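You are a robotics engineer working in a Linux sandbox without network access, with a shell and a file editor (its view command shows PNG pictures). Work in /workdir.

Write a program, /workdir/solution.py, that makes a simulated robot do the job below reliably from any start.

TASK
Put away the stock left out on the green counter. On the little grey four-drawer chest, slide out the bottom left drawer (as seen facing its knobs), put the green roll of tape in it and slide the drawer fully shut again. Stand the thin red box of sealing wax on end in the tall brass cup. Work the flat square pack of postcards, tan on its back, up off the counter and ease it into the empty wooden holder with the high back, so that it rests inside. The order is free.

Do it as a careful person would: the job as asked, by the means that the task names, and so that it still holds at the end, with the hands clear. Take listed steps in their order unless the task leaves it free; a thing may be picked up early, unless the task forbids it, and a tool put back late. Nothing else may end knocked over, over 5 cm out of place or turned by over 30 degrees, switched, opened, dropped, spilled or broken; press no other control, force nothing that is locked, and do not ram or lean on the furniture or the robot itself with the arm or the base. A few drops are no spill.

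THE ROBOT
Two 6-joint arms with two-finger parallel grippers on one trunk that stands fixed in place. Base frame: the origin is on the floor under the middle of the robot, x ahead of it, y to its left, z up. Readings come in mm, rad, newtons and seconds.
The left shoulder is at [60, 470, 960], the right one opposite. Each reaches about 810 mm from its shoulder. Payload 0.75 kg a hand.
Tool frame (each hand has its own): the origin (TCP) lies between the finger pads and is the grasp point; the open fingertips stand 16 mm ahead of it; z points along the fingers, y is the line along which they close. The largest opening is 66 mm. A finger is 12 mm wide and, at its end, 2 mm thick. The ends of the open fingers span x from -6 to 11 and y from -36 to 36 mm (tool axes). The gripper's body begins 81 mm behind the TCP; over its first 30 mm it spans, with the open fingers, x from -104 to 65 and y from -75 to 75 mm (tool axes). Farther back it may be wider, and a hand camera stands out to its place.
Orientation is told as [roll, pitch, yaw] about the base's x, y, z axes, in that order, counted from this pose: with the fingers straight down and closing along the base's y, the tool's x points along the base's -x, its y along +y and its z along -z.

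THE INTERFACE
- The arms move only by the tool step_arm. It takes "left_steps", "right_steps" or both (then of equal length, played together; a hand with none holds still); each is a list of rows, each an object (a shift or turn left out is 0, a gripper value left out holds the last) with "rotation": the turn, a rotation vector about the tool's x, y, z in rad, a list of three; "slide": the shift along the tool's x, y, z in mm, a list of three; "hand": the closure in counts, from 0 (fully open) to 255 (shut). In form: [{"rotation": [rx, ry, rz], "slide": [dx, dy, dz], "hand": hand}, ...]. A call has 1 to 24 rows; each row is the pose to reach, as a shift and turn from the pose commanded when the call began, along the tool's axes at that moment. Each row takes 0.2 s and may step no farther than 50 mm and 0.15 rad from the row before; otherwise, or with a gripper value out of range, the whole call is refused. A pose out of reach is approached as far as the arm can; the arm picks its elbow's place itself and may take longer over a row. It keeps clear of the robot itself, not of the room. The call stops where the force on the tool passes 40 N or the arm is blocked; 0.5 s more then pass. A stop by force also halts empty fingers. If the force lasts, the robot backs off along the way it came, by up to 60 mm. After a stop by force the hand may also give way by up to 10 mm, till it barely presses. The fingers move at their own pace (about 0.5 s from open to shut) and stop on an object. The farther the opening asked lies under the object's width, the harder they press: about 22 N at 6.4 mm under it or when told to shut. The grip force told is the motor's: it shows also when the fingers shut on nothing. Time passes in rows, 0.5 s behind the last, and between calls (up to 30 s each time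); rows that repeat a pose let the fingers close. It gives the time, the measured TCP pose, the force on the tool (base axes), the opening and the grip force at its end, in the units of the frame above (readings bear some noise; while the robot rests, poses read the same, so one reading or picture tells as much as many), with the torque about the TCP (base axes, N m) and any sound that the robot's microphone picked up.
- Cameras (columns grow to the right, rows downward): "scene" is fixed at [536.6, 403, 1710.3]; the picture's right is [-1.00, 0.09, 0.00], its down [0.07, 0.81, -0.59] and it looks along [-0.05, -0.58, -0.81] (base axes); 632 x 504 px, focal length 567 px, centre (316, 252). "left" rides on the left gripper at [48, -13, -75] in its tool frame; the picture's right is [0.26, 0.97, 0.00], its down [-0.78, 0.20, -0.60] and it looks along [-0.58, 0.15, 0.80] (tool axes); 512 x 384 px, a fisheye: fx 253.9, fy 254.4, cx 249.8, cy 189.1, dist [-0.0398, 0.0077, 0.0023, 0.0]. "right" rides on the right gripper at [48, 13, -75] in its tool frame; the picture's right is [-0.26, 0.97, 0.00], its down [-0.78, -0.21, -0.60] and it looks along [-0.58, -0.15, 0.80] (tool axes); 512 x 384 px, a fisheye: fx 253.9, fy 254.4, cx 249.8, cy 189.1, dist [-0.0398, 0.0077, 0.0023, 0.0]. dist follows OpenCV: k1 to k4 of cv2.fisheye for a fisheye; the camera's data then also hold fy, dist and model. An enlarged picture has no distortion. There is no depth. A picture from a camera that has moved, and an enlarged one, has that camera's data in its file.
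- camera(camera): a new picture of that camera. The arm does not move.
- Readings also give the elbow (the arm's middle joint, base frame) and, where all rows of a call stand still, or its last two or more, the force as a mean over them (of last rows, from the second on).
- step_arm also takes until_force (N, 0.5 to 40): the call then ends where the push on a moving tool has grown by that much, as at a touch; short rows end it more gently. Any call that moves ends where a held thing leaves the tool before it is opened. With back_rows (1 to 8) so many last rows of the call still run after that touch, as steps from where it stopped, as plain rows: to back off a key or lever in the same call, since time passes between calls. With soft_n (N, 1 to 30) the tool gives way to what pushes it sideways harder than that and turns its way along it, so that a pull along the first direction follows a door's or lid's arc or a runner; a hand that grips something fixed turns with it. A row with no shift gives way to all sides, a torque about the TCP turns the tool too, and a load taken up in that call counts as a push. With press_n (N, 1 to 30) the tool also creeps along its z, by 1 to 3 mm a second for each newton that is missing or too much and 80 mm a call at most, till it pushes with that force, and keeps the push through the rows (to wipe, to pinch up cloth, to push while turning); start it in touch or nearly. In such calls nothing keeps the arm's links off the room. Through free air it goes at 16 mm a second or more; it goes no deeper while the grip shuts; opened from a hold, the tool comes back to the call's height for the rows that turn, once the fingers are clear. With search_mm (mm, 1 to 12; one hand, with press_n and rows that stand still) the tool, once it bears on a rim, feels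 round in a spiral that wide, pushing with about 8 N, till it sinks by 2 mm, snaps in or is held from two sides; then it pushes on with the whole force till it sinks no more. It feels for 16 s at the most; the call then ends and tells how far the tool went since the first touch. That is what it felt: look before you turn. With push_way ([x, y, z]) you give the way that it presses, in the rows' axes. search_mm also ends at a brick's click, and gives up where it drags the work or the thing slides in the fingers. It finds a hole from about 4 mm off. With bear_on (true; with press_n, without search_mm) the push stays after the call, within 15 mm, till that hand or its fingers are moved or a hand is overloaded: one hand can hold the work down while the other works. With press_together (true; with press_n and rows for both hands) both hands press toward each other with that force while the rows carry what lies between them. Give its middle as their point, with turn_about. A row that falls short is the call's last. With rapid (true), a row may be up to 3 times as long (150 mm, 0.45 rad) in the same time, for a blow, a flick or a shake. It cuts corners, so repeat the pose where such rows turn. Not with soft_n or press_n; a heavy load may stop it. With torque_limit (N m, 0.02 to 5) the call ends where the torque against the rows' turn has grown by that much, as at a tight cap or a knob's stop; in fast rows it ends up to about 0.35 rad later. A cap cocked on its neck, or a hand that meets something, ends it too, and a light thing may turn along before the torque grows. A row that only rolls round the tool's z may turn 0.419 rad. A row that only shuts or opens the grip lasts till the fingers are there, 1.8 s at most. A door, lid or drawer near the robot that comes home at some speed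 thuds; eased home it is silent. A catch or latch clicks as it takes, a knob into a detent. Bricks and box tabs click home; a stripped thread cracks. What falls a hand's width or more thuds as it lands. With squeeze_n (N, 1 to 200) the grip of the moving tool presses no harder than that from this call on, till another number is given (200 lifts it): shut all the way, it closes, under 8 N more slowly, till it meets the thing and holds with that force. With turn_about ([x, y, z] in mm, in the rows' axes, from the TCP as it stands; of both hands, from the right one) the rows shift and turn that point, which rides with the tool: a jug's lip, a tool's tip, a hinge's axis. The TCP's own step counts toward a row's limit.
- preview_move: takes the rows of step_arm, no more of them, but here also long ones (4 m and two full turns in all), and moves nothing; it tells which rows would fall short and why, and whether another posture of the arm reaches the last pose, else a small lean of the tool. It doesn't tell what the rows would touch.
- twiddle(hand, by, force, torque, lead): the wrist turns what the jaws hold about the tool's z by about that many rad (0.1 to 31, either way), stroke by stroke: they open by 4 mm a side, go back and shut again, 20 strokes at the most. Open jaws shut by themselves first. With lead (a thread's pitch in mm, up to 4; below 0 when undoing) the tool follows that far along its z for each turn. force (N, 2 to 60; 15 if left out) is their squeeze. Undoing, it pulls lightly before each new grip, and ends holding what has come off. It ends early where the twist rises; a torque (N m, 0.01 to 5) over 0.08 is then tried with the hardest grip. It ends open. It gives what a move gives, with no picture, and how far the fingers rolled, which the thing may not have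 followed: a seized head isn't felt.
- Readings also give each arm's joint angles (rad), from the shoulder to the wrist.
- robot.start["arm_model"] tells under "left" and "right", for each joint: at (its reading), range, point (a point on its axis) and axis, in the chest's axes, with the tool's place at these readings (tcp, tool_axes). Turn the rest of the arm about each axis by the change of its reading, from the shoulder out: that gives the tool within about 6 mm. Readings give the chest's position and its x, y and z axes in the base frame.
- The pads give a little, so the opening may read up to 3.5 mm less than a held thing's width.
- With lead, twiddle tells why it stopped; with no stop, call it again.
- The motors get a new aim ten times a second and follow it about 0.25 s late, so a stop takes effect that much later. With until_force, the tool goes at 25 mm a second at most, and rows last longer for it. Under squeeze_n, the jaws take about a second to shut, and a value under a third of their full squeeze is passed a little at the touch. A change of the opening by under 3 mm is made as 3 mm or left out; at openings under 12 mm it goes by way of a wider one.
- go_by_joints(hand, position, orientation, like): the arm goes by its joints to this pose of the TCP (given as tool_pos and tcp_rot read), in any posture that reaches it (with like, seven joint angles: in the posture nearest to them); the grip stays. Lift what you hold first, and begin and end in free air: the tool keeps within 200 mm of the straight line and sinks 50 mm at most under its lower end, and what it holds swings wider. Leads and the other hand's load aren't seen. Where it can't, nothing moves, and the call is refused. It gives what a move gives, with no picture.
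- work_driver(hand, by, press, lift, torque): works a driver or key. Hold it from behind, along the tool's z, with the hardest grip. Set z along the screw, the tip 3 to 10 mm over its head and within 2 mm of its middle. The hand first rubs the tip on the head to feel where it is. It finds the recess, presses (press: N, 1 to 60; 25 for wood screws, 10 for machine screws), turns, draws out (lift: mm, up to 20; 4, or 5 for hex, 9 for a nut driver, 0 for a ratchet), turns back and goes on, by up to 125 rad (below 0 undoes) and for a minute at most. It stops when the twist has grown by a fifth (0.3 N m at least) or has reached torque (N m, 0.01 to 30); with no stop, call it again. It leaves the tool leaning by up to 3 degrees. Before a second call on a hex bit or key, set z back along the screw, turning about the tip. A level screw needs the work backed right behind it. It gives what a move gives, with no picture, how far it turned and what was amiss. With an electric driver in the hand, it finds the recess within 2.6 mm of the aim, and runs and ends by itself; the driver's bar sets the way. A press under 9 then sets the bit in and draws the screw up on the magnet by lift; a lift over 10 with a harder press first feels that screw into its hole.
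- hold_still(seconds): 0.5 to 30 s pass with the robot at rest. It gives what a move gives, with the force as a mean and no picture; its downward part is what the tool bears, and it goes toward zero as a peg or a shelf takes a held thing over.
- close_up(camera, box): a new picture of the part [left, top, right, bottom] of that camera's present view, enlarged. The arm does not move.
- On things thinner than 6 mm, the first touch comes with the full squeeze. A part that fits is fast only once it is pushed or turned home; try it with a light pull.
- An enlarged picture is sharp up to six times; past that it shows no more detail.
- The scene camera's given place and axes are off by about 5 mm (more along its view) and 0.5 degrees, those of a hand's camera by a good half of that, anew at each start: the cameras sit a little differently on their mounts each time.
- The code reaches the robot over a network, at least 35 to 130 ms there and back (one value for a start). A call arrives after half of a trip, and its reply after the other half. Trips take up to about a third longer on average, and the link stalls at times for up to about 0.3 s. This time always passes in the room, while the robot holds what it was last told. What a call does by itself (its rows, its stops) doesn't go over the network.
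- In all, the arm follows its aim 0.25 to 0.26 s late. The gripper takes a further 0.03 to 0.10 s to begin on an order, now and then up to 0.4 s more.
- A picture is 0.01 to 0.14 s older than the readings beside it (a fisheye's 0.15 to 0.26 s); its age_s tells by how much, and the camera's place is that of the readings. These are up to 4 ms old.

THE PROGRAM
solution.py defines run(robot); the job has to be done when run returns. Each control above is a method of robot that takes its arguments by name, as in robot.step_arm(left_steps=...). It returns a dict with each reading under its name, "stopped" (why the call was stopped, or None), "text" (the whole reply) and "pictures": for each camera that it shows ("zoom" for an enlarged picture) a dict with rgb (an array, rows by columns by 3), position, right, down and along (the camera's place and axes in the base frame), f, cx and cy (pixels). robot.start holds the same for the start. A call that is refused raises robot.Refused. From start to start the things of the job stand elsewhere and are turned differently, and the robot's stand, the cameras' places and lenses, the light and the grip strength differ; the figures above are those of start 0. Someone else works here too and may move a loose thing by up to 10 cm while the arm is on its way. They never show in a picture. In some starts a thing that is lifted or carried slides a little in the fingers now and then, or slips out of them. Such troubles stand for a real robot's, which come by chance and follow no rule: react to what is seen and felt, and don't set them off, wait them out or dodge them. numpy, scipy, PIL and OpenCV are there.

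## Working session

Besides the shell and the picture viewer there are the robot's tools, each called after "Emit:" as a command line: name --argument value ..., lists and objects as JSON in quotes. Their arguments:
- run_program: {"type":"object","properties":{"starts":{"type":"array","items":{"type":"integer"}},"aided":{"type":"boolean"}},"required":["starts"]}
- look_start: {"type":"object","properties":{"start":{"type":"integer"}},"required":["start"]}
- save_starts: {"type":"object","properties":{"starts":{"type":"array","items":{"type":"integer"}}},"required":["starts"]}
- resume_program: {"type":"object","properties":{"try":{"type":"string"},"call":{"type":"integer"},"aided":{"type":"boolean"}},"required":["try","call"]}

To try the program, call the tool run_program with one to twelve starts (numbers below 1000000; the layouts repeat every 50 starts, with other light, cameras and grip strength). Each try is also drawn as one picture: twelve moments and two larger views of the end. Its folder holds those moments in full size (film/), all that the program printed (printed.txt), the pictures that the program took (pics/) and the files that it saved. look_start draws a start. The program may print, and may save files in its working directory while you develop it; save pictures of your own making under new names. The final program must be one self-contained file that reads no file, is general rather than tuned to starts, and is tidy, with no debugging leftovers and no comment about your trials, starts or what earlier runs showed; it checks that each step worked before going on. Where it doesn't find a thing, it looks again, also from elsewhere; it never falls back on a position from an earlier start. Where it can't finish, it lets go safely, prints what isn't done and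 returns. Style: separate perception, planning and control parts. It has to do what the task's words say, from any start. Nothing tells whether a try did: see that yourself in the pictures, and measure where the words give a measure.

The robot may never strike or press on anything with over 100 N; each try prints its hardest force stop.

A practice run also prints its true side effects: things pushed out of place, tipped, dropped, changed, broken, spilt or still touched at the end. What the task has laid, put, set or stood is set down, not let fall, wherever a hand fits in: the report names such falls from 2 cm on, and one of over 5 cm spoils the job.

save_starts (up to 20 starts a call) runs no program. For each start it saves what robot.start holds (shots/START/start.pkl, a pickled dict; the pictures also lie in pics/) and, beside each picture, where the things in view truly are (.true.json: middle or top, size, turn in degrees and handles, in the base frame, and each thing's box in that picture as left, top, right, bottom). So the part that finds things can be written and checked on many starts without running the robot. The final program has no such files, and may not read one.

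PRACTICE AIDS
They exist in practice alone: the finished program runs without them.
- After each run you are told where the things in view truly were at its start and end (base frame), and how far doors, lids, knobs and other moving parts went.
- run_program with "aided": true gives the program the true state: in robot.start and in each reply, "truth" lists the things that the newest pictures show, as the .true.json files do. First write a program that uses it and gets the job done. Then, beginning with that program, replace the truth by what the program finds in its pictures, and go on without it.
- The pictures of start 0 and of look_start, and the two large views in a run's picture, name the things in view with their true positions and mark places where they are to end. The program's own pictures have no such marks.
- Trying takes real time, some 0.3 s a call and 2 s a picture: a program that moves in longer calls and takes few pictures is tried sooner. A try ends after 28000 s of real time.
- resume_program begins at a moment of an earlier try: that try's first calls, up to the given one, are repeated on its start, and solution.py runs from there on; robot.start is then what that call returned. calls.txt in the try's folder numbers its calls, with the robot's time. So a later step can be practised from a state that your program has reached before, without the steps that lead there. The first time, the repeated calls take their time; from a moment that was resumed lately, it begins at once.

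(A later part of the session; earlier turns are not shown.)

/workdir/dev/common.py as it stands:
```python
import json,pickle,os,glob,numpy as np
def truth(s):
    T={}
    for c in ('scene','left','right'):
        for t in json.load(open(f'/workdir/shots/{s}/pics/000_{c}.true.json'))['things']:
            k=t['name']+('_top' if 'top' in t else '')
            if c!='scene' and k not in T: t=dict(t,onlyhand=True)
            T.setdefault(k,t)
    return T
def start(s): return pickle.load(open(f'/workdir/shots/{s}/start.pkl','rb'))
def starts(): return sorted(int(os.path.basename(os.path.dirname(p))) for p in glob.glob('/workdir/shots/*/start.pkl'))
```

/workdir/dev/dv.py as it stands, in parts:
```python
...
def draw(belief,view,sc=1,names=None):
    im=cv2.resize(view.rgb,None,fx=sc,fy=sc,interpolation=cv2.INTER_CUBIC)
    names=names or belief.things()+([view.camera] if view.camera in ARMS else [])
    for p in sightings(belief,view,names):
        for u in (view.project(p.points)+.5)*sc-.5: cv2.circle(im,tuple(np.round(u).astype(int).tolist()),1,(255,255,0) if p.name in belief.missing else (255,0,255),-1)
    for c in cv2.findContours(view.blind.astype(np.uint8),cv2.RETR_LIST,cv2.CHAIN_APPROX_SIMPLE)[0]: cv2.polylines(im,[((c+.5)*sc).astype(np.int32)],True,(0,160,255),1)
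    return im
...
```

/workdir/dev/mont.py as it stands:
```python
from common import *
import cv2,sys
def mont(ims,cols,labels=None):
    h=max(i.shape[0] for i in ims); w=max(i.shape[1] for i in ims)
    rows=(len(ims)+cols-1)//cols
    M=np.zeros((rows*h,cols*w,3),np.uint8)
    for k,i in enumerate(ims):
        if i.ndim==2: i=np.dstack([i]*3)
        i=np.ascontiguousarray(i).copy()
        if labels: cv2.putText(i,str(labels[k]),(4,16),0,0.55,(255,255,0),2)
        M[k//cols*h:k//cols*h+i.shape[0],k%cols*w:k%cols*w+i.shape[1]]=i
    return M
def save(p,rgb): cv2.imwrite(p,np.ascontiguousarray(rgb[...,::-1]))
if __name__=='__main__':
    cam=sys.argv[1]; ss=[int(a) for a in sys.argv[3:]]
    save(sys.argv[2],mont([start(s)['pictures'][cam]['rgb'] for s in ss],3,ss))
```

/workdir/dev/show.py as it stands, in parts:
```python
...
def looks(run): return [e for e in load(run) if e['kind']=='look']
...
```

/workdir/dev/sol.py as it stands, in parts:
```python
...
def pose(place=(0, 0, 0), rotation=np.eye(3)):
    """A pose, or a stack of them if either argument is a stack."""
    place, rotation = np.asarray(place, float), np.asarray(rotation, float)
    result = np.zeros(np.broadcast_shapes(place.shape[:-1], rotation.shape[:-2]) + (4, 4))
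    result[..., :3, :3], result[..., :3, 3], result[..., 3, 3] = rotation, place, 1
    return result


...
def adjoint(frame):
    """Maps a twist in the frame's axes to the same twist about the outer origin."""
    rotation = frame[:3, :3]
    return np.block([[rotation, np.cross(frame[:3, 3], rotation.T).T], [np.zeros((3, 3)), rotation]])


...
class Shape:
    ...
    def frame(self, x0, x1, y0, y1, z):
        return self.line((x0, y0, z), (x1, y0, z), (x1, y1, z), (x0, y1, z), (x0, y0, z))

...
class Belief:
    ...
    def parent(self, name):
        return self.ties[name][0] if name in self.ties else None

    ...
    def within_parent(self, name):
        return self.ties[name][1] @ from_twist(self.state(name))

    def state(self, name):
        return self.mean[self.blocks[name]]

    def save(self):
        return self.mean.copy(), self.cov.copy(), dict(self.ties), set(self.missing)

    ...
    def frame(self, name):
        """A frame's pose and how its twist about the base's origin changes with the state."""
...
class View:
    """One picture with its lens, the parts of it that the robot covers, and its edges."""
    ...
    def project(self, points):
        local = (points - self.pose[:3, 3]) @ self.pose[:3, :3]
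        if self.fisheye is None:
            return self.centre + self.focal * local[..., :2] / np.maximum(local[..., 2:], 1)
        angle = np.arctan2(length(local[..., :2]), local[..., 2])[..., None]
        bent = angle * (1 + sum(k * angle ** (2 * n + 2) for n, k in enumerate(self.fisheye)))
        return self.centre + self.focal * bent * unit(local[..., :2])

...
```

```bash
cd /workdir/dev; cat dv.py show.py; cat /tmp/tr.py; cat ed.py; cat py
```

```text
"""offline helpers"""
import sys,time,pickle; sys.path.insert(0,'/workdir/dev')
from sol import *
from common import truth,start,starts
from mont import mont,save
np.set_printoptions(precision=2,suppress=True,linewidth=170)
NAMES={'chest':('small drawer chest',90,0),'holder':('postcard box',0,0),'pack':('postcard pack',90,3.5),'wax':('sealing wax box',0,23),'cup':('brass cup',0,0),'tape':('washi tape roll',0,7.5)}
def true_poses(tr):
    P={}
    for k,(n,a,z) in NAMES.items():
        t=tr.get(n) or tr.get(n+'_top')
        if t: c=t.get('centre',t.get('top')); P[k]=shift(c[0],c[1],860+z)@spin(2,t['yaw']+a)
    if 'chest' not in P and 'pack' in P: P['chest']=shift(*(P['pack'][:3,3]+[288,139,-3.5]).round(-1))
    c=P['chest'][:3,3]; P['counter']=shift(c[0]-320,c[1]-560,860); return P
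def draw(belief,view,sc=1,names=None):
    im=cv2.resize(view.rgb,None,fx=sc,fy=sc,interpolation=cv2.INTER_CUBIC)
    names=names or belief.things()+([view.camera] if view.camera in ARMS else [])
    for p in sightings(belief,view,names):
        for u in (view.project(p.points)+.5)*sc-.5: cv2.circle(im,tuple(np.round(u).astype(int).tolist()),1,(255,255,0) if p.name in belief.missing else (255,0,255),-1)
    for c in cv2.findContours(view.blind.astype(np.uint8),cv2.RETR_LIST,cv2.CHAIN_APPROX_SIMPLE)[0]: cv2.polylines(im,[((c+.5)*sc).astype(np.int32)],True,(0,160,255),1)
    return im
def boxes(im,view,shape,where,sc=1,col=(255,255,0)):
    for lo,hi in shape.boxes:
        for a,b in Shape().block(lo,hi).lines:
            u=view.project(carry(where,np.linspace(a,b,12)))
            if np.abs(u).max()<3000: cv2.polylines(im,[np.round((u+.5)*sc-.5).astype(np.int32)],False,col,1)
    a=np.linspace(0,6.283,40)
    for m,ri,r,z0,z1 in shape.tubes:
        for z in (z0,z1):
            u=view.project(carry(where,np.c_[m[0]+r*np.cos(a),m[1]+r*np.sin(a),z+0*a]))
            if np.abs(u).max()<3000: cv2.polylines(im,[np.round((u+.5)*sc-.5).astype(np.int32)],False,col,1)
    return im
"""show.py RUN out.png cols scale look[:k]... [raw] : overlays of logged looks"""
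from dv import *
def load(run):
    L=pickle.load(open(f'/workdir/runs/{run}/log.pkl','rb'))
    for e in L:
        for k in ('before','after'):
            if k in e: b=Belief.__new__(Belief); b.__dict__=e[k]; e[k]=b
    return L
def looks(run): return [e for e in load(run) if e['kind']=='look']
if __name__=='__main__':
    run,out,cols,sc=sys.argv[1:5]; sc=float(sc); LL=looks(run); ims=[];lab=[]
    a=sys.argv[5:]; raw='raw' in a; when='before' if 'before' in a else 'after'
    for w in [x for x in a if x[0].isdigit()]:
        i,_,k=w.partition(':'); e=LL[int(i)]
        for j,(cam,pic) in enumerate(e['pics']):
            if k and int(k)!=j: continue
            v=View(cam,pic,e[when]); s2=sc*512/v.rgb.shape[1]
            ims.append(cv2.resize(v.rgb,None,fx=s2,fy=s2,interpolation=cv2.INTER_CUBIC) if raw else draw(e[when],v,s2)); lab.append(f'{i}:{j} {cam}')
    save(out,mont(ims,int(cols),lab))
from show import *
run,name=sys.argv[1:3]; N={'pack':'postcard pack','tape':'washi tape roll','wax':'sealing wax box','holder':'postcard box','chest':'small drawer chest'}[name]
last=None
for e in looks(run):
    t=e['truth'].get(N)
    if not t: continue
    k=(t['centre'],t['yaw'],t['tilt'])
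    if k!=last and e['after'].parent(name) not in ARMS: 
        b=e['after']; print(e['i'],*k,'believed',b[name][:3,3].round(),round(azimuth(b[name][:3,0])),b[name][2,:3],b.knows(name))
    last=k
def sub(p,*pairs):
    p='/workdir/dev/'+p; s=open(p).read()
    for a,b in zip(pairs[::2],pairs[1::2]):
        assert s.count(a)==1,(p,a,s.count(a))
        s=s.replace(a,b)
    open(p,'w').write(s)
def cut(p,a,b,new):
    """replace from marker a up to (not including) marker b"""
    p='/workdir/dev/'+p; s=open(p).read(); assert s.count(a)==1,(a,s.count(a))
    i=s.index(a); j=s.index(b,i) if b else len(s)
    open(p,'w').write(s[:i]+new+s[j:])
#!/bin/bash
PYTHONPATH=$PYTHONPATH:/workdir/dev OMP_NUM_THREADS=1 OPENBLAS_NUM_THREADS=1 python3 "$@" 2>&1 | sed -u 's/np.float[0-9]*(\([^)]*\))/\1/g'
```

```bash
cd /workdir/dev; sed -n 178,262p /workdir/runs/026_start318/out.txt | cut -c1-220
```

```text
  l 159 rows 6 to [393.   23.3 917.1] err [ 0.1 -0.1 -0.1] F [ -1.  -1. -10.] gap 42.1 touch
look 45 call 161 take_in ['left', 'scene'] 1.6s {}  ch[-1,-7,1] ho[-3,-7,0] pa[-3,-5,1] wa[-2,-6,-1] cu[-2,-5,0] ta[-3,-6,-1]
look 46 call 161 locate ['left', 'scene'] 0.2s ('tape', 10, 0.4, '[ 4.1  0.2 13.8  1. ]')  ch[-1,-6,1] ho[-3,-7,0] pa[-3,-5,1] wa[-2,-6,-1] cu[-2,-5,0] ta[-3,-6,-1]
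== hand_over left (call 161)
PLAN hand the tape over: 127 [90, 0, 134, -20, 66, 32, 19, 55] 4.1s
  l 162 rows 13 to [459.2 -18.6 926.6] err [-0.8 -0.4 -0.2] F [-0. -2.  5.] gap 42.1 
look 47 call 164 take_in ['left', 'scene'] 1.3s {}  ch[-1,-6,1] ho[-3,-7,0] pa[-3,-5,1] wa[-2,-6,-1] cu[-2,-5,0] ta[-3,-4,1]
look 48 call 164 locate ['left', 'scene'] 0.2s ('tape', 10, 0.43, '[ 4.   0.2 14.3  1. ]')  ch[-1,-6,1] ho[-3,-7,0] pa[-3,-5,1] wa[-2,-5,-1] cu[-2,-5,0] ta[-2,-4,1]
== reach tape right (call 164)
  r 166 rows 24 to [ 497.5 -104.2  943.3] err [ 1.  -1.3 -2. ] F [-16.  -6.   3.] gap 40.0 
look 49 call 168 take_in ['right', 'scene'] 0.8s {}  ch[-1,-6,1] ho[-3,-7,0] pa[-3,-5,1] wa[-3,-6,-1] cu[-2,-5,0] ta[-2,-5,0]
  r 169 rows 8 to [485.5 -66.9 927.3] err [-2.   0.5 -3.4] F [ 3. -0.  5.] gap 40.0 
  r 170 rows 1 to [485.5 -66.9 927.3] err [ 2.6 -3.1 -1.3] F [-1.  1. -1.] gap 40.0 
  r 171 rows 1 to [485.5 -66.9 927.4] err [ 0.5 -0.2 -0.6] F [ 1.  0. -2.] gap 40.0 
look 50 call 172 take_in ['right'] 0.8s {}  ch[-1,-6,1] ho[-3,-7,0] pa[-3,-5,1] wa[-2,-5,-1] cu[-2,-5,0] ta[-2,-6,1]
  r 173 rows 6 to [479.7 -45.7 923. ] err [-0.6 -0.3 -0.4] F [-16.  -8.   5.] gap 40.0 
look 51 call 174 take_in ['right'] 0.3s {}  ch[-1,-7,1] ho[-3,-7,0] pa[-3,-5,1] wa[-2,-6,-1] cu[-2,-5,0] ta[-2,-5,0]
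  r 175 rows 1 to [478.2 -46.3 922.7] err [ 0.3 -0.2 -1.8] F [18. 10. -8.] gap 40.0 
  r 176 rows 1 to [478.3 -46.3 922.6] err [0.3 0.3 0.7] F [ 7.  4. -2.] gap 40.0 
== shut 200 (call 176)
   gap 14.3
  l 179 rows 5 to [418.1   6.  937.5] err [ 0.2  0.1 -1.8] F [  9. -13.  -7.] gap 65.9 touch
PLAN rest the arm: 160 [260, 290, 1100] 0.1s
  l 180 rows 18 to [ 259.6  290.2 1101.5] err [ 2.4 -1.7  1.2] F [  8. -10.   5.] gap 65.9 
look 52 call 183 take_in ['right', 'scene'] 1.4s {}  ch[-1,-6,1] ho[-3,-7,0] pa[-3,-5,1] wa[-2,-6,-1] cu[-2,-5,0] ta[-1,-4,2]
look 53 call 183 locate ['right', 'scene'] 2.0s ('tape', 10, 0.23, '[ 0.1 -0.2 25.6  1. ]')  ch[-1,-6,1] ho[-3,-7,0] pa[-3,-5,1] wa[-2,-6,-1] cu[-2,-5,0] ta[0,-3,4]
== set_in right  (call 183)
PLAN put the tape into the drawer: 13 [-45, 25, -5, 38, 58, -5, -7, 50] 23.6s
  r 184 rows 14 to [555.  -50.2 973.7] err [ 0.3 -0.7  1. ] F [-13. -12.  -1.] gap 14.3 
look 54 call 186 take_in ['right', 'scene'] 1.2s {}  ch[-2,-7,1] ho[-3,-7,0] pa[-3,-5,1] wa[-3,-6,-1] cu[-2,-5,0] ta[-7,1,-1]
look 55 call 186 locate ['right', 'scene'] 2.2s ('tape', 10, 0.21, '[ 6.8  0.1 21.7  1. ]')  ch[-2,-6,1] ho[-3,-7,0] pa[-3,-5,1] wa[-3,-5,-1] cu[-2,-5,0] ta[-9,-5,2]
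PLAN put the tape into the drawer: 8 [-45, 29, -7, 50, 52, -10, 3, 73] 17.5s
  r 187 rows 4 to [574.7 -53.3 977.6] err [-1.8  0.  -2.9] F [3. 2. 6.] gap 14.3 
look 56 call 189 take_in ['right', 'scene'] 1.9s {}  ch[-2,-6,1] ho[-3,-7,0] pa[-3,-5,1] wa[-3,-5,-1] cu[-2,-5,0] ta[-9,-6,5]
look 57 call 189 locate ['right', 'scene'] 2.1s ('tape', 10, 0.3, '[ 7.1  0.2 20.8  1. ]')  ch[-2,-6,1] ho[-3,-7,0] pa[-3,-5,1] wa[-3,-5,-1] cu[-2,-5,0] ta[-9,-6,5]
  r 190 rows 4 to [577.6 -53.2 963.6] err [-1.9 -1.  -1.3] F [-3. -2.  4.] gap 14.3 
  r 191 rows 1 to [577.4 -53.2 963.8] err [-0.4 -0.2  0.1] F [ 5.  3. -0.] gap 14.3 
look 58 call 193 take_in ['right', 'scene'] 0.8s {'cup': 0.45}  ch[-2,-6,1] ho[-3,-7,0] pa[-3,-5,1] wa[-3,-5,-1] cu[-2,-5,0] ta[-10,-8,3]
look 59 call 193 locate ['right', 'scene'] 2.0s ('tape', 10, 0.28, '[ 7.5  0.3 20.3  1. ]')  ch[-1,-6,1] ho[-3,-7,0] pa[-3,-5,1] wa[-3,-5,-1] cu[-2,-5,0] ta[-10,-8,3]
  r 194 rows 8 to [586.7 -52.  933.8] err [-1.   1.5  1.6] F [-17. -10.   0.] gap 14.3 touch
== let_go right 20.3 (call 194)
== confirm right tape (call 195)
  r 196 rows 9 to [556.  -67.1 969.4] err [-0.5  1.8  2.7] F [22. 14.  1.] gap 20.0 touch
look 60 call 198 take_in ['right', 'scene'] 10.7s {'chest': -0.06, 'cup': 0.26, 'tape': -0.17} {'tape'} ch[-8,-8,1] ho[-3,-6,0] pa[-3,-5,1] wa[-2,-5,-1] cu[-2,-5,0]
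== find tape (call 198)
PLAN rest the arm: 160 [260, 290, 1100] 0.1s
  r 199 rows 21 to [ 258.1 -291.4 1096.5] err [ 1.5 -0.6  1.4] F [8. 8. 5.] gap 20.0 
look 61 call 204 take_in ['scene', 'scene', 'left', 'right'] 23.3s {'chest': 0.05, 'tape': 0.13}  ch[-9,-9,1] ho[-4,-7,0] pa[-3,-6,1] wa[-3,-6,-1] cu[-2,-6,0] ta[83,9,-10]
== look_closely tape  (call 204)
PLAN look closely: 112 ['right', 0, 38, 304] 0.2s
  r 205 rows 20 to [ 580.7 -115.6 1044.6] err [ 0.2 -1.2 -3.2] F [-17. -11.  -4.] gap 65.9 
look 62 call 207 take_in ['right', 'scene'] 6.2s {'chest': 0.06, 'tape': 0.17}  ch[-9,-9,1] ho[-4,-7,0] pa[-4,-5,1] wa[-3,-6,-1] cu[-2,-6,0] ta[83,9,-10]
SETBACK the tape is not in the drawer
== recover (call 207)
  r 208 rows 9 to [ 560.3 -137.2 1082.5] err [-1.1  0.4 -1.4] F [14.  9.  0.] gap 65.9 touch
== stow_tape (call 208)
== find tape (call 208)
PLAN rest the arm: 160 [260, 290, 1100] 0.1s
  r 209 rows 18 to [ 257.8 -289.4 1099.6] err [-0.3  0.5  4.8] F [7. 7. 4.] gap 65.9 
look 63 call 214 take_in ['scene', 'scene', 'left', 'right'] 41.3s {'chest': 0.08, 'tape': 0.44}  ch[-9,-9,1] ho[-4,-7,0] pa[-4,-6,0] wa[-3,-6,-1] cu[-3,-6,0] ta[82,8,-10]
== look_closely tape  (call 214)
PLAN look closely: 112 ['right', 0, 38, 303] 0.5s
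  r 215 rows 20 to [ 581.  -115.7 1043.6] err [-1.6 -0.6 -3.1] F [-16.  -9.  -4.] gap 65.9 
look 64 call 217 take_in ['right', 'scene'] 20.5s {'chest': 0.02, 'tape': 0.16}  ch[-9,-9,1] ho[-4,-7,0] pa[-4,-6,0] wa[-3,-6,-1] cu[-3,-6,0] ta[82,8,-10]
== slide_drawer 50.0 (call 217)
== with_room tape  (call 217)
PLAN rest the arm: 160 [260, 290, 1100] 0.1s
  r 218 rows 20 to [ 259.8 -289.9 1099.2] err [ 1.6 -0.7  2.5] F [8. 6. 4.] gap 65.9 
SETBACK there is no room to take the tape
== make_handy tape (call 219)
SETBACK there is no room to take the tape
SETBACK the tape does not lie flat
SETBACK there is no room to take the tape
== recover (call 219)
== shut_drawer (call 219)
== slide_drawer 0 (call 219)
== with_room cup  (call 219)
PLAN take the knob: 109 ['right', 4, 33, 38] 1.8s
== reach drawer right (call 219)
  r 221 rows 20 to [496.7 -44.9 935.5] err [ 1.2  0.  -0.3] F [-10. -13.   2.] gap 35.9 
look 65 call 223 take_in ['right', 'scene'] 1.8s {'chest': 0.03}  ch[-9,-9,1] ho[-4,-7,0] pa[-4,-5,0] wa[-3,-6,-1] cu[-2,-6,0] ta[83,9,-10]
  r 224 rows 8 to [534.5 -38.6 911.8] err [ 1.1 -0.5 -2.7] F [-12. -13.   3.] gap 35.9 
look 66 call 225 take_in ['right'] 0.4s {}  ch[-9,-9,1] ho[-4,-7,0] pa[-4,-5,0] wa[-3,-6,-1] cu[-2,-6,0] ta[83,9,-10]
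  r 226 rows 5 to [552.  -39.2 904.3] err [-0.   0.4 -1. ] F [-13. -15.   3.] gap 35.9 
look 67 call 227 take_in ['right'] 0.3s {}  ch[-9,-9,1] ho[-4,-7,0] pa[-4,-5,0] wa[-3,-6,-1] cu[-2,-6,0] ta[77,9,-10]
```

```bash
cd /workdir/dev; cat > /tmp/z.py <<'E'
from show import *
L=looks('026_start318'); ims=[];lab=[]
for i in (53,55,57,59):
    e=L[i]; b=e['after']
    for j,(cam,pic) in enumerate(e['pics']):
        v=View(cam,pic,b); sc=3 if j==0 else 2*512/v.rgb.shape[1]*1.5
        u=v.project(b['tape'][:3,3])*sc
        for im in (cv2.resize(v.rgb,None,fx=sc,fy=sc,interpolation=cv2.INTER_CUBIC),draw(b,v,sc,['tape'])):
            im=cv2.copyMakeBorder(im,200,200,200,200,cv2.BORDER_CONSTANT); x,y=u.astype(int)
            ims.append(im[y:y+400,x:x+400]); lab.append(f'{i}:{j}')
save('/tmp/a.png',mont(ims,4,lab))
E
./py /tmp/z.py
```

```text
(no output)
```

View /tmp/a.png

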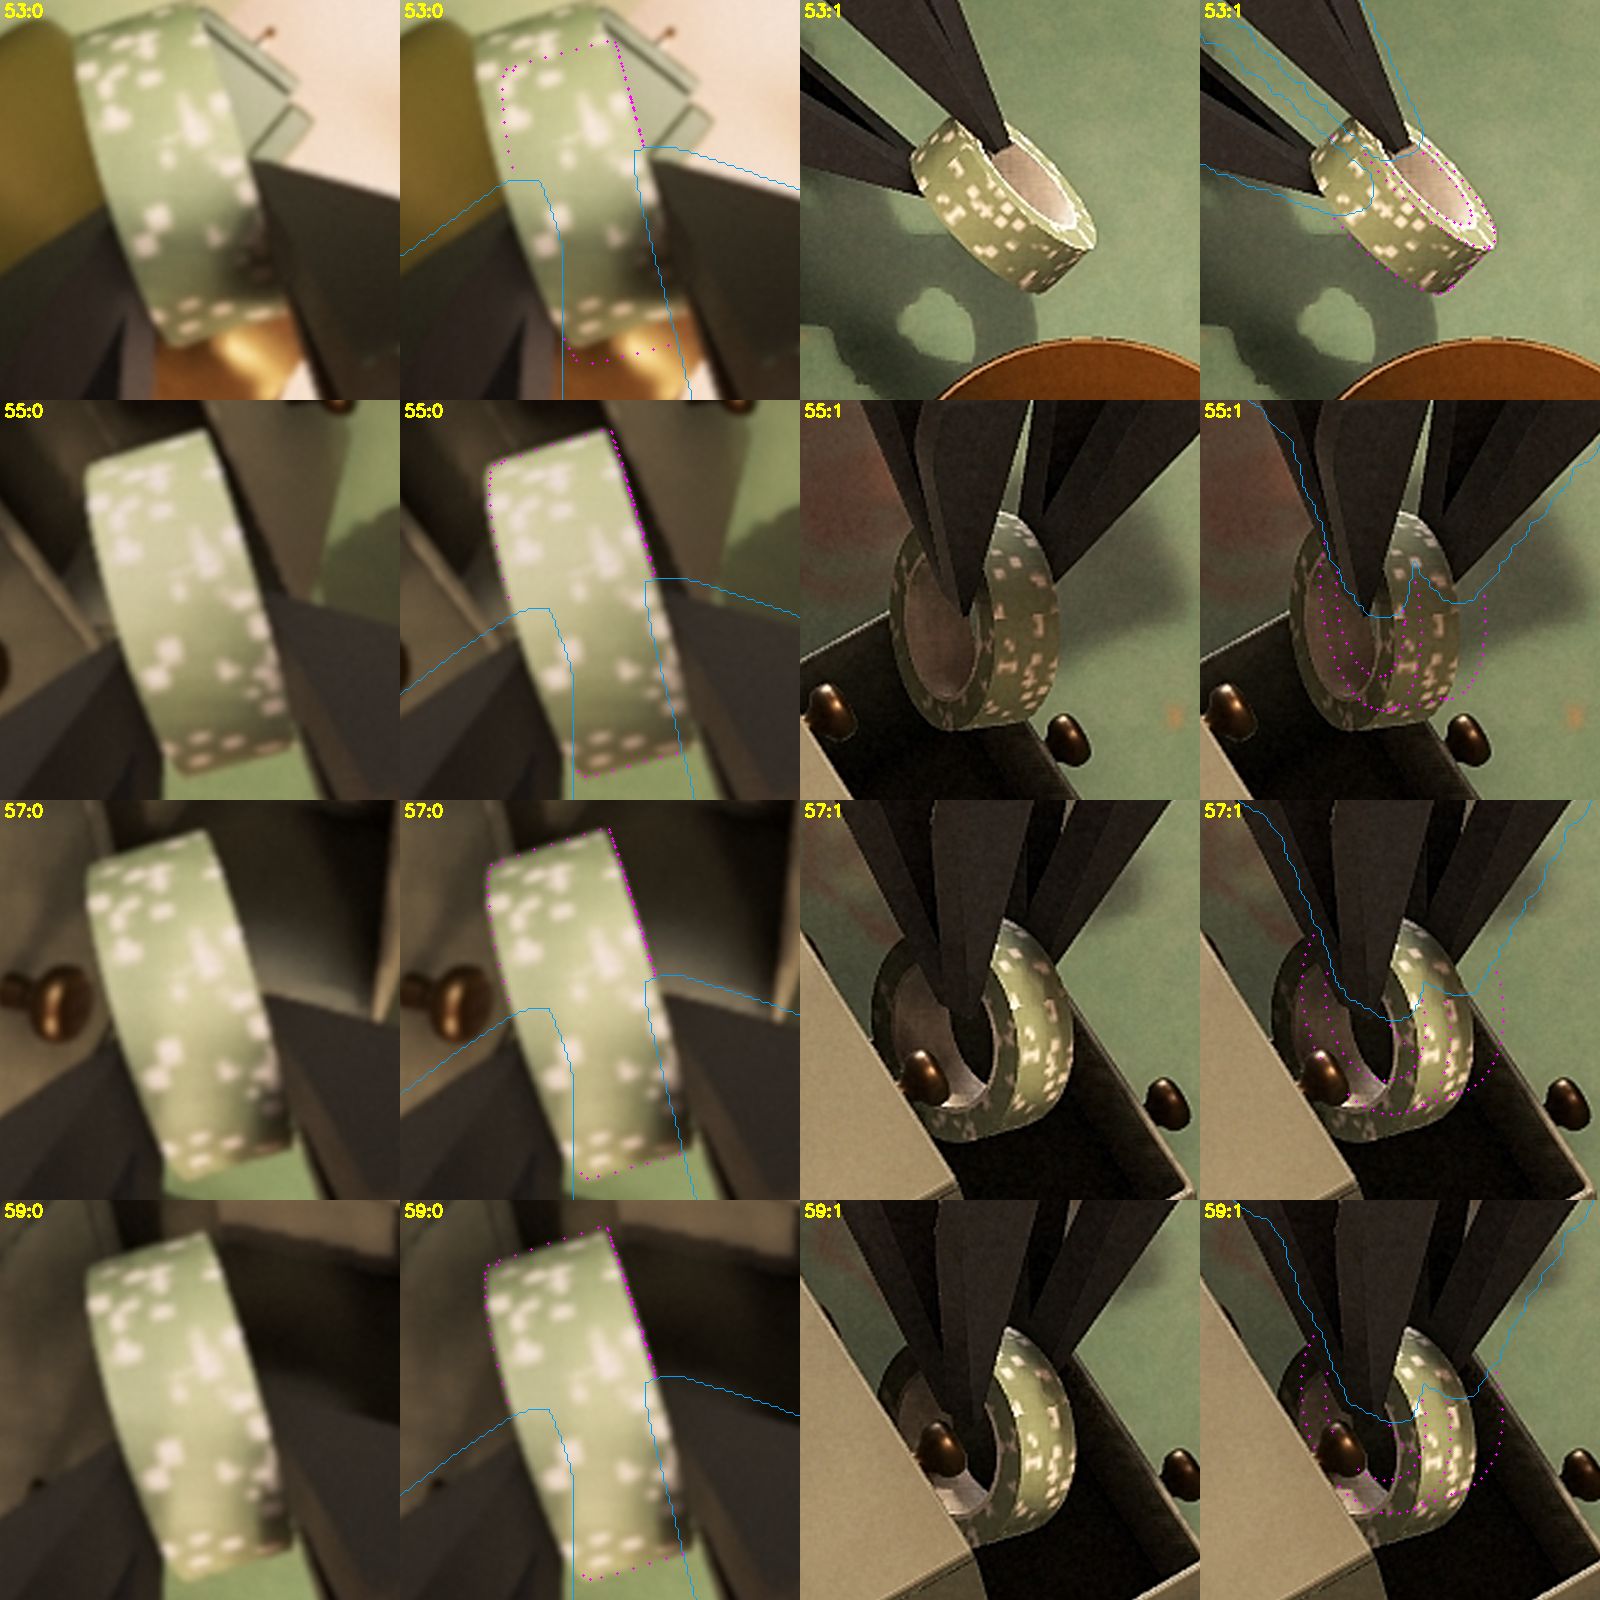

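```bash
cd /workdir/dev; ./py show.py 026_start318 /tmp/a.png 2 1.55 49 54 56
```

```text
(no output)
```

View /tmp/a.png

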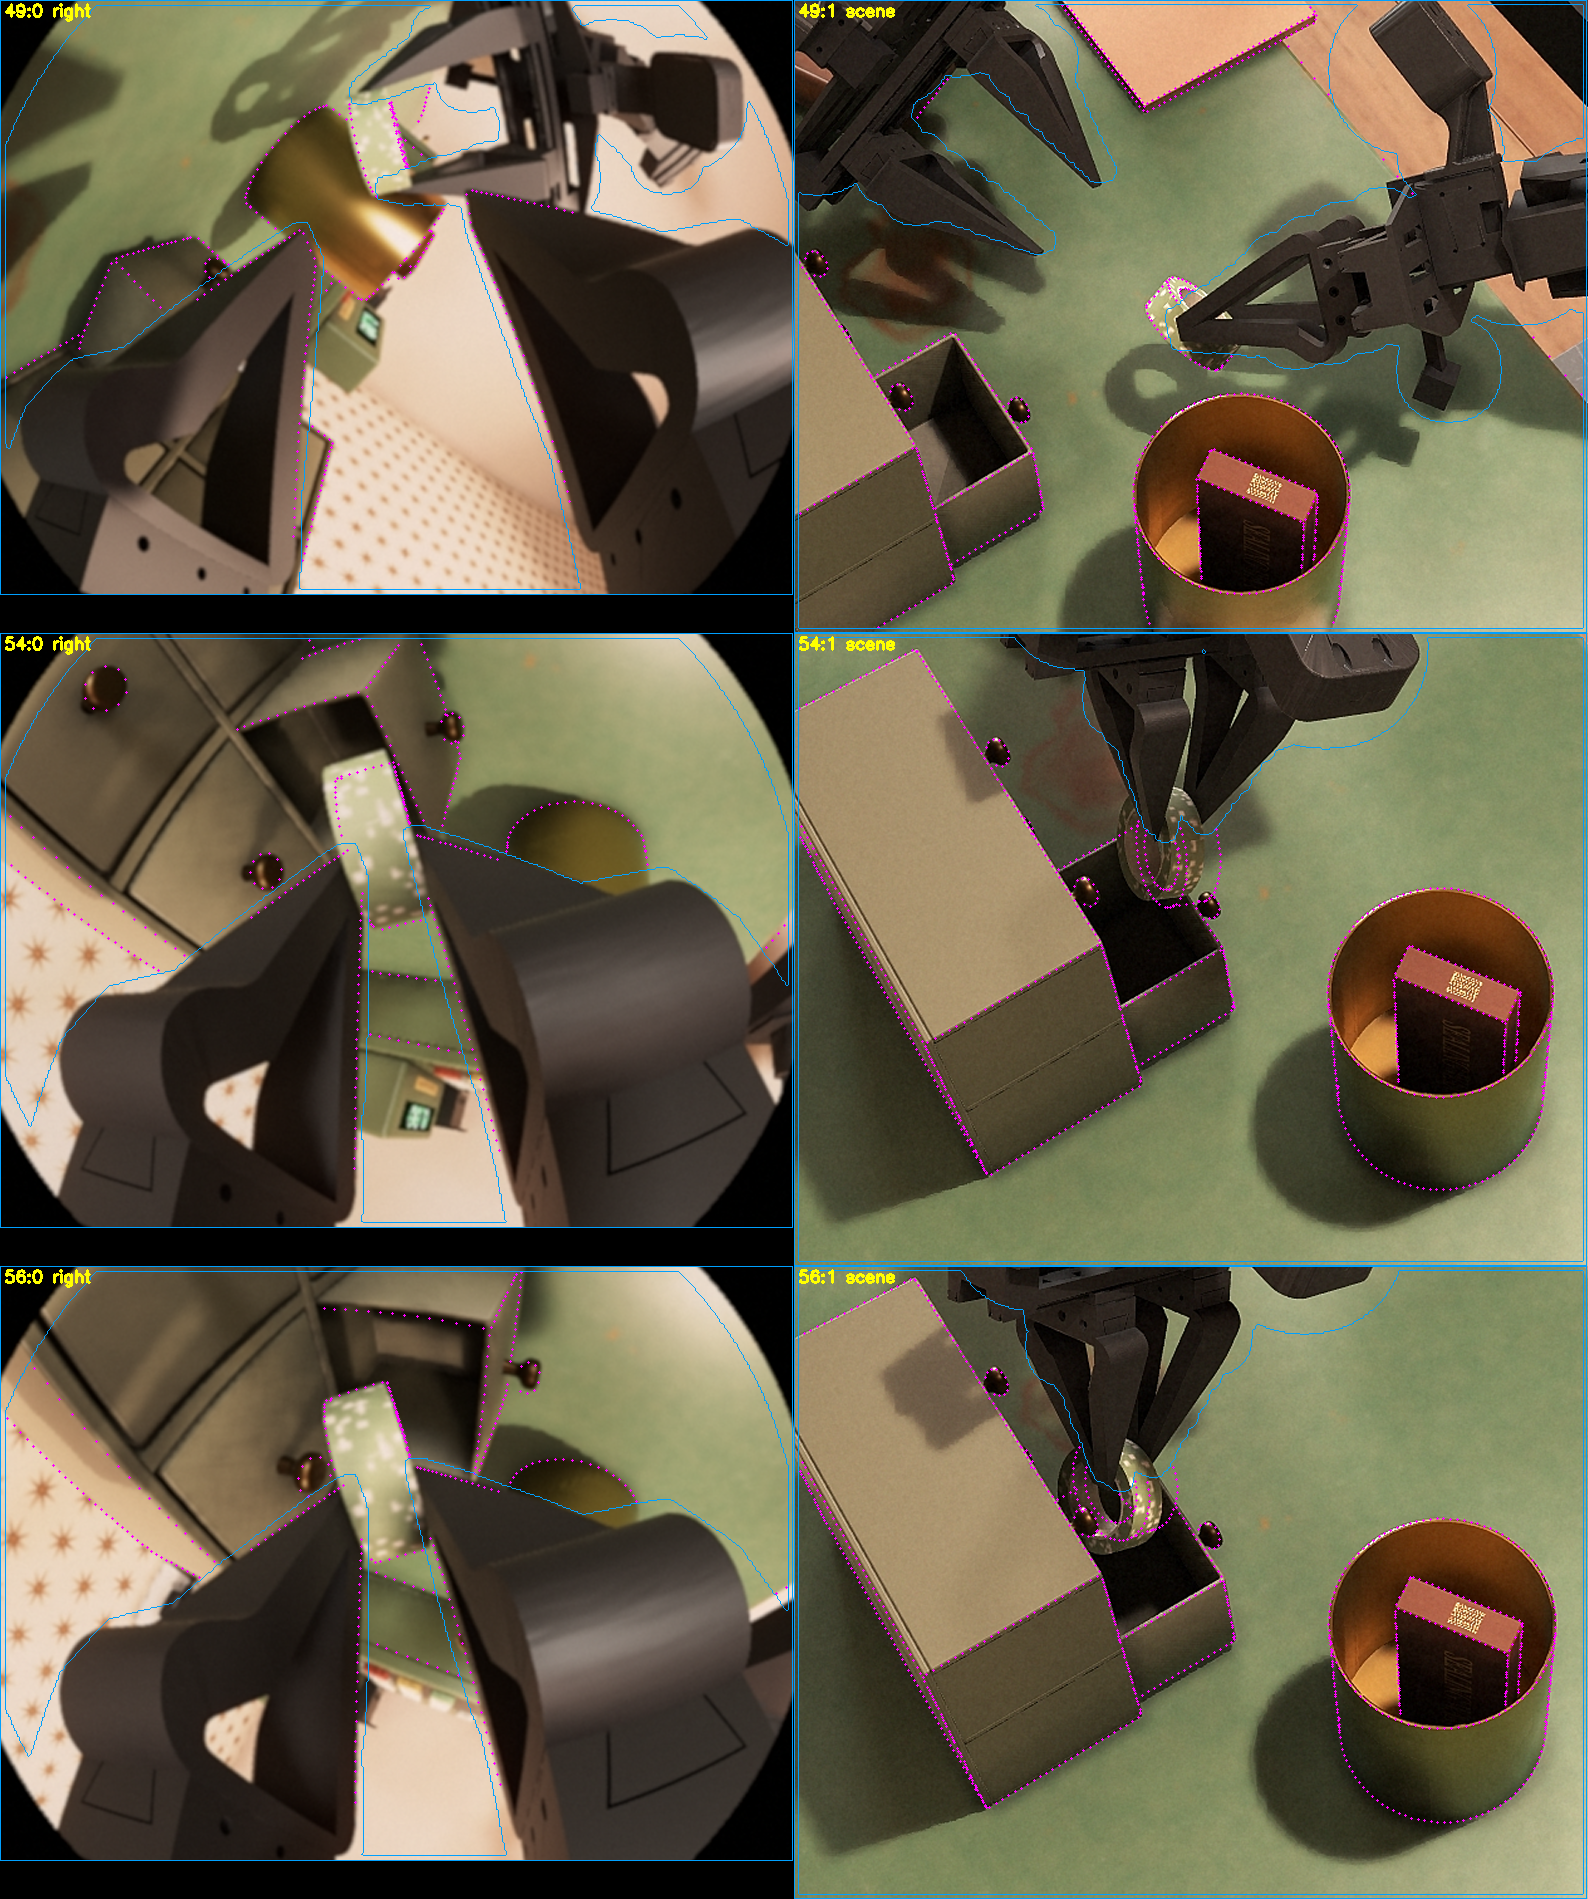

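```bash
cd /workdir/dev; cat > /tmp/z.py <<'E'
from show import *
L=looks('026_start318')
np.set_printoptions(precision=1)
for e in L[:62]:
    if not any(c=='right' for c,_ in e['pics']) or e['i']<20: continue
    b=e['after']; w,m=b.frame('right'); J=adjoint(pose(-w[:3,3]))@m; sd=np.sqrt(np.diag(J@b.cov@J.T))
    d=b['right'][:3,3]-e['before']['right'][:3,3]
    print(e['i'],e['fn'][:3],'J',(b.state('right joints')*1000).round().astype(int),'cam',b.state('right camera')*[1,1,1,1e3,1e3,1e3],'flex',b.state('right')*[1,1,1,1e3,1e3,1e3],'play',b.state('right play'),'sd',sd[:3],'d',d, b.within_parent('tape')[:3,3] if b.parent('tape')=='right' else '')
E
./py /tmp/z.py
```

```text
29 tak J [  5  -1  11 -70  24  -4] cam [-1.  -0.7  5.1 -1.6 -1.5  0.1] flex [-1.5 -0.4  2.2  1.  -3.2  0.3] play [-0.4] sd [1.7 1.3 0.7] d [-0.  -0.2 -0.1] 
30 tak J [  5  -2  11 -70  24  -3] cam [-1.  -0.7  5.1 -1.6 -1.6  0.1] flex [-1.5 -0.4  2.2  1.  -3.2  0.3] play [-0.4] sd [1.7 1.3 0.7] d [-0.1  0.  -0.1] 
31 tak J [ 10  -4   7 -73  35   5] cam [-1.  -0.9  5.3 -2.9  0.   1.1] flex [-0.4  1.  -0.4 -0.6 -5.7  3. ] play [-0.6] sd [1.2 1.3 0.5] d [-1.7  2.3  4.9] 
32 tak J [ 10  -2   5 -71  38   6] cam [-1.1 -1.   5.3 -4.   0.7  1.5] flex [ 0.7  0.9  1.2 -0.1 -5.   2.4] play [-0.8] sd [1.1 1.3 0.5] d [ 1.3  0.3 -3.1] 
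33 tak J [ 10   1   3 -73  37   5] cam [-1.2 -0.9  5.2 -2.8  1.5  1.7] flex [ 0.8 -0.6  1.3 -2.3 -3.   2.3] play [-0.7] sd [1.1 1.3 0.5] d [-0.1 -0.6 -2. ] 
34 tak J [ 10   3   0 -70  42   7] cam [-1.2 -1.1  5.2 -5.7  1.7  2. ] flex [ 1.1 -0.7  1.2  2.1 -8.4  5.1] play [-0.8] sd [1.1 1.2 0.6] d [ 0.2 -0.6 -0.7] 
35 loc J [  9   4  -2 -70  44   6] cam [-1.2 -1.2  5.2 -6.2  1.6  2. ] flex [ 1.4 -0.1  1.7  3.  -9.4  5.4] play [-0.8] sd [1.1 1.2 0.5] d [ 0.9  0.5 -0.1] 
39 tak J [  9   2   1 -68  44   7] cam [-1.2 -1.3  5.3 -6.4  2.7  2.5] flex [ 0.5  0.5  2.  -3.   0.5  0.1] play [-0.9] sd [1.3 1.2 1.1] d [-0.9  0.  -2.5] 
41 tak J [  9   1   2 -68  44   7] cam [-1.3 -1.3  5.3 -6.4  2.8  2.6] flex [ 0.4  0.3  2.4 -2.8  0.9 -0.2] play [-0.9] sd [1.2 1.1 0.9] d [ 0.1 -0.3 -0.6] 
49 tak J [ 10   2  -3 -68  49   6] cam [-1.3 -1.1  5.5 -4.1  3.1  2.6] flex [-1.2  0.6  0.  -3.4  6.1 -7.4] play [-0.8] sd [0.9 1.1 0.6] d [-0.6  0.8  2.6] 
50 tak J [  9   2  -3 -68  48   3] cam [-1.3 -1.1  5.4 -3.8  3.   2.5] flex [-0.5 -0.7 -0.2 -1.8  5.1 -9.1] play [-0.6] sd [1.  1.1 0.6] d [ 2.  -1.1 -1.8] 
51 tak J [  8   2  -1 -68  46   3] cam [-1.3 -1.1  5.4 -3.7  2.9  2.4] flex [-0.8 -1.7 -0.2  0.   5.5 -7.2] play [-0.7] sd [1.  1.  0.6] d [ 1.5 -0.  -0.6] 
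52 tak J [  9   2  -1 -68  47   4] cam [-1.4 -1.1  5.4 -3.8  3.9  2.9] flex [-0.5 -1.6  0.3 -1.3  3.7 -6.5] play [-0.8] sd [0.9 1.  0.6] d [-0.6  0.5 -0.4] [ 2.9 -0.1 25.9]
53 loc J [  9   2  -1 -69  47   4] cam [-1.2 -1.2  5.3 -3.6  4.5  3.3] flex [-0.4 -1.2  0.6  0.9  2.7 -5.5] play [-0.8] sd [0.9 1.  0.6] d [-0.5  0.1  0.1] [ 0.1 -0.2 25.6]
54 tak J [ 11   1   1 -66  46   8] cam [-1.2 -1.3  5.4 -7.   4.9  3.8] flex [ -3.    1.5  -0.8  -9.4 -11.3   6.5] play [-0.8] sd [0.9 1.  0.5] d [-3.9  4.2  1. ] [ 2.  -0.2 27.1]
55 loc J [ 12   2   0 -66  47   7] cam [-1.2 -1.2  5.7 -7.4  4.3  4.7] flex [ -3.    1.4  -0.6  -9.7 -10.6   6.7] play [-0.8] sd [0.8 1.  0.5] d [ 0.1  0.2 -0.3] [ 6.8  0.1 21.7]
56 tak J [ 12   1   1 -65  47   7] cam [-1.2 -1.2  5.8 -7.1  4.2  4.7] flex [-3.  -0.1 -1.2 -8.  -5.5  4.2] play [-0.8] sd [0.9 1.1 0.5] d [0.1 0.6 1.8] [ 6.9  0.1 20.9]
57 loc J [ 12   1   1 -66  47   7] cam [-1.2 -1.2  5.8 -7.1  4.1  5.1] flex [-3.1  0.  -1.1 -7.8 -5.3  3.9] play [-0.7] sd [0.8 1.  0.5] d [-0.1  0.2 -0. ] [ 7.1  0.2 20.8]
58 tak J [ 12   1   1 -66  46   6] cam [-1.2 -1.2  5.8 -6.8  3.8  5. ] flex [-2.7  0.2 -1.4 -5.6 -4.2  3.5] play [-0.8] sd [0.9 1.  0.5] d [ 0.  -0.6  0.1] [ 7.4  0.2 20.3]
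59 loc J [ 12   1   1 -66  46   6] cam [-1.2 -1.2  5.8 -6.9  3.5  5.4] flex [-2.5  0.1 -1.4 -5.8 -4.3  3.2] play [-0.8] sd [0.8 1.  0.5] d [ 0.2 -0.2  0. ] [ 7.5  0.3 20.3]
60 tak J [ 12   1   1 -66  45   4] cam [-1.1 -1.1  5.9 -6.1  3.1  5.1] flex [-3.3  0.6 -2.5  0.9  0.8 -4.7] play [-0.8] sd [1.  1.1 0.6] d [-1.4  0.5  1.5] 
61 tak J [ 11  -2   5 -67  45   5] cam [-1.1 -1.1  5.9 -6.2  2.5  4.9] flex [-1.2 -1.2  2.8  6.4  4.6  2.1] play [-0.8] sd [1.1 1.1 1. ] d [ 1.5 -1.6 -3.8] 
```

```bash
cd /workdir/dev; cat mf.py | head -60; ls /workdir/runs | sed 's/_start.*//' | uniq -c | tr '\n' ' '; df -h /workdir | tail -1; grep -n "FINGER\|def finger_shape" -A3 parts/p2*.py | head -70
```

```text
import sys,cv2
from mont import *
out=sys.argv[1]; cols=int(sys.argv[2]); sc=float(sys.argv[3])
ims=[cv2.imread(p)[...,::-1] for p in sys.argv[4:]]
ims=[cv2.resize(i,None,fx=sc,fy=sc,interpolation=cv2.INTER_AREA if sc<1 else cv2.INTER_CUBIC) for i in ims]
save(out,mont(ims,cols,[os.path.basename(p)[:-4] for p in sys.argv[4:]]))
      1 004       1 005       2 006       1 007       1 008       1 009       1 010       1 011       6 012       4 013       1 014       4 015       6 016       6 017      12 018      12 019       1 020       1 021      12 022       8 023       8 024       6 025       8 026 /dev/vda        252G   15G   67G  18% /
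5:FINGERS_DOWN = np.diag([-1.0, 1, -1])
6-WRIST_TO_TOOL = np.array([[0.0, 0, 1], [0, 1, 0], [-1, 0, 0]])
7-UPPER_ARM, FOREARM, HAND_LENGTH = np.array([60.0, 0, 300]), 300.0, 199.8
8-# The elbow is kept bent: near full stretch the joints' friction reads as a force that stops the arm.
--
12:FINGERTIP = 16.0
13-
14-# Sections through a finger: z, least and greatest x, least and greatest distance from the pad's plane.
15:FINGER = np.array([[16, -1.5, 9, 0, 2.5], [-17, -12.5, 15.5, 2, 15], [-32, -18, 18, 4, 21.5],
16-                   [-37, -20, 21.5, 5, 31], [-50, -25, 24, 6, 31], [-81, -30, 20, 8, 33]])
17-
18-
--
21:    return spin(2, heading) @ spin(1, np.asarray(pitch) - 90) @ pose(rotation=FINGERS_DOWN) @ spin(2, roll)
22-
23-
24-def finger_balls():
--
27:        x0, x1, y0, y1 = (np.interp(-z, -FINGER[:, 0], column) for column in FINGER.T[1:])
28-        radius = (y1 - y0) / 2
29-        balls += [(x, y0 + radius, z, radius) for x in np.linspace(x0 + 0.7 * radius, x1 - 0.7 * radius, 3)]
30-    return np.array(balls)
--
33:FINGER_BALLS = finger_balls()
34-
35-
36-class Arm:
--
91:        finger = FINGER_BALLS + [0, gap / 2, 0, 0]
92-        return np.r_[finger, finger * [1, -1, 1, 1], self.body]
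93-
94-    def link_balls(self, q):
--
296:def finger_shape(gap):
297-    """The straight edges of both fingers that their own camera sees against the room."""
298-    shape = Shape()
299-    corners = np.array([(-23.37, 6.2, -48), (-1.02, 0.14, 14.97), (8.64, 0.61, 16.1), (15.35, 14.58, -17)])
```

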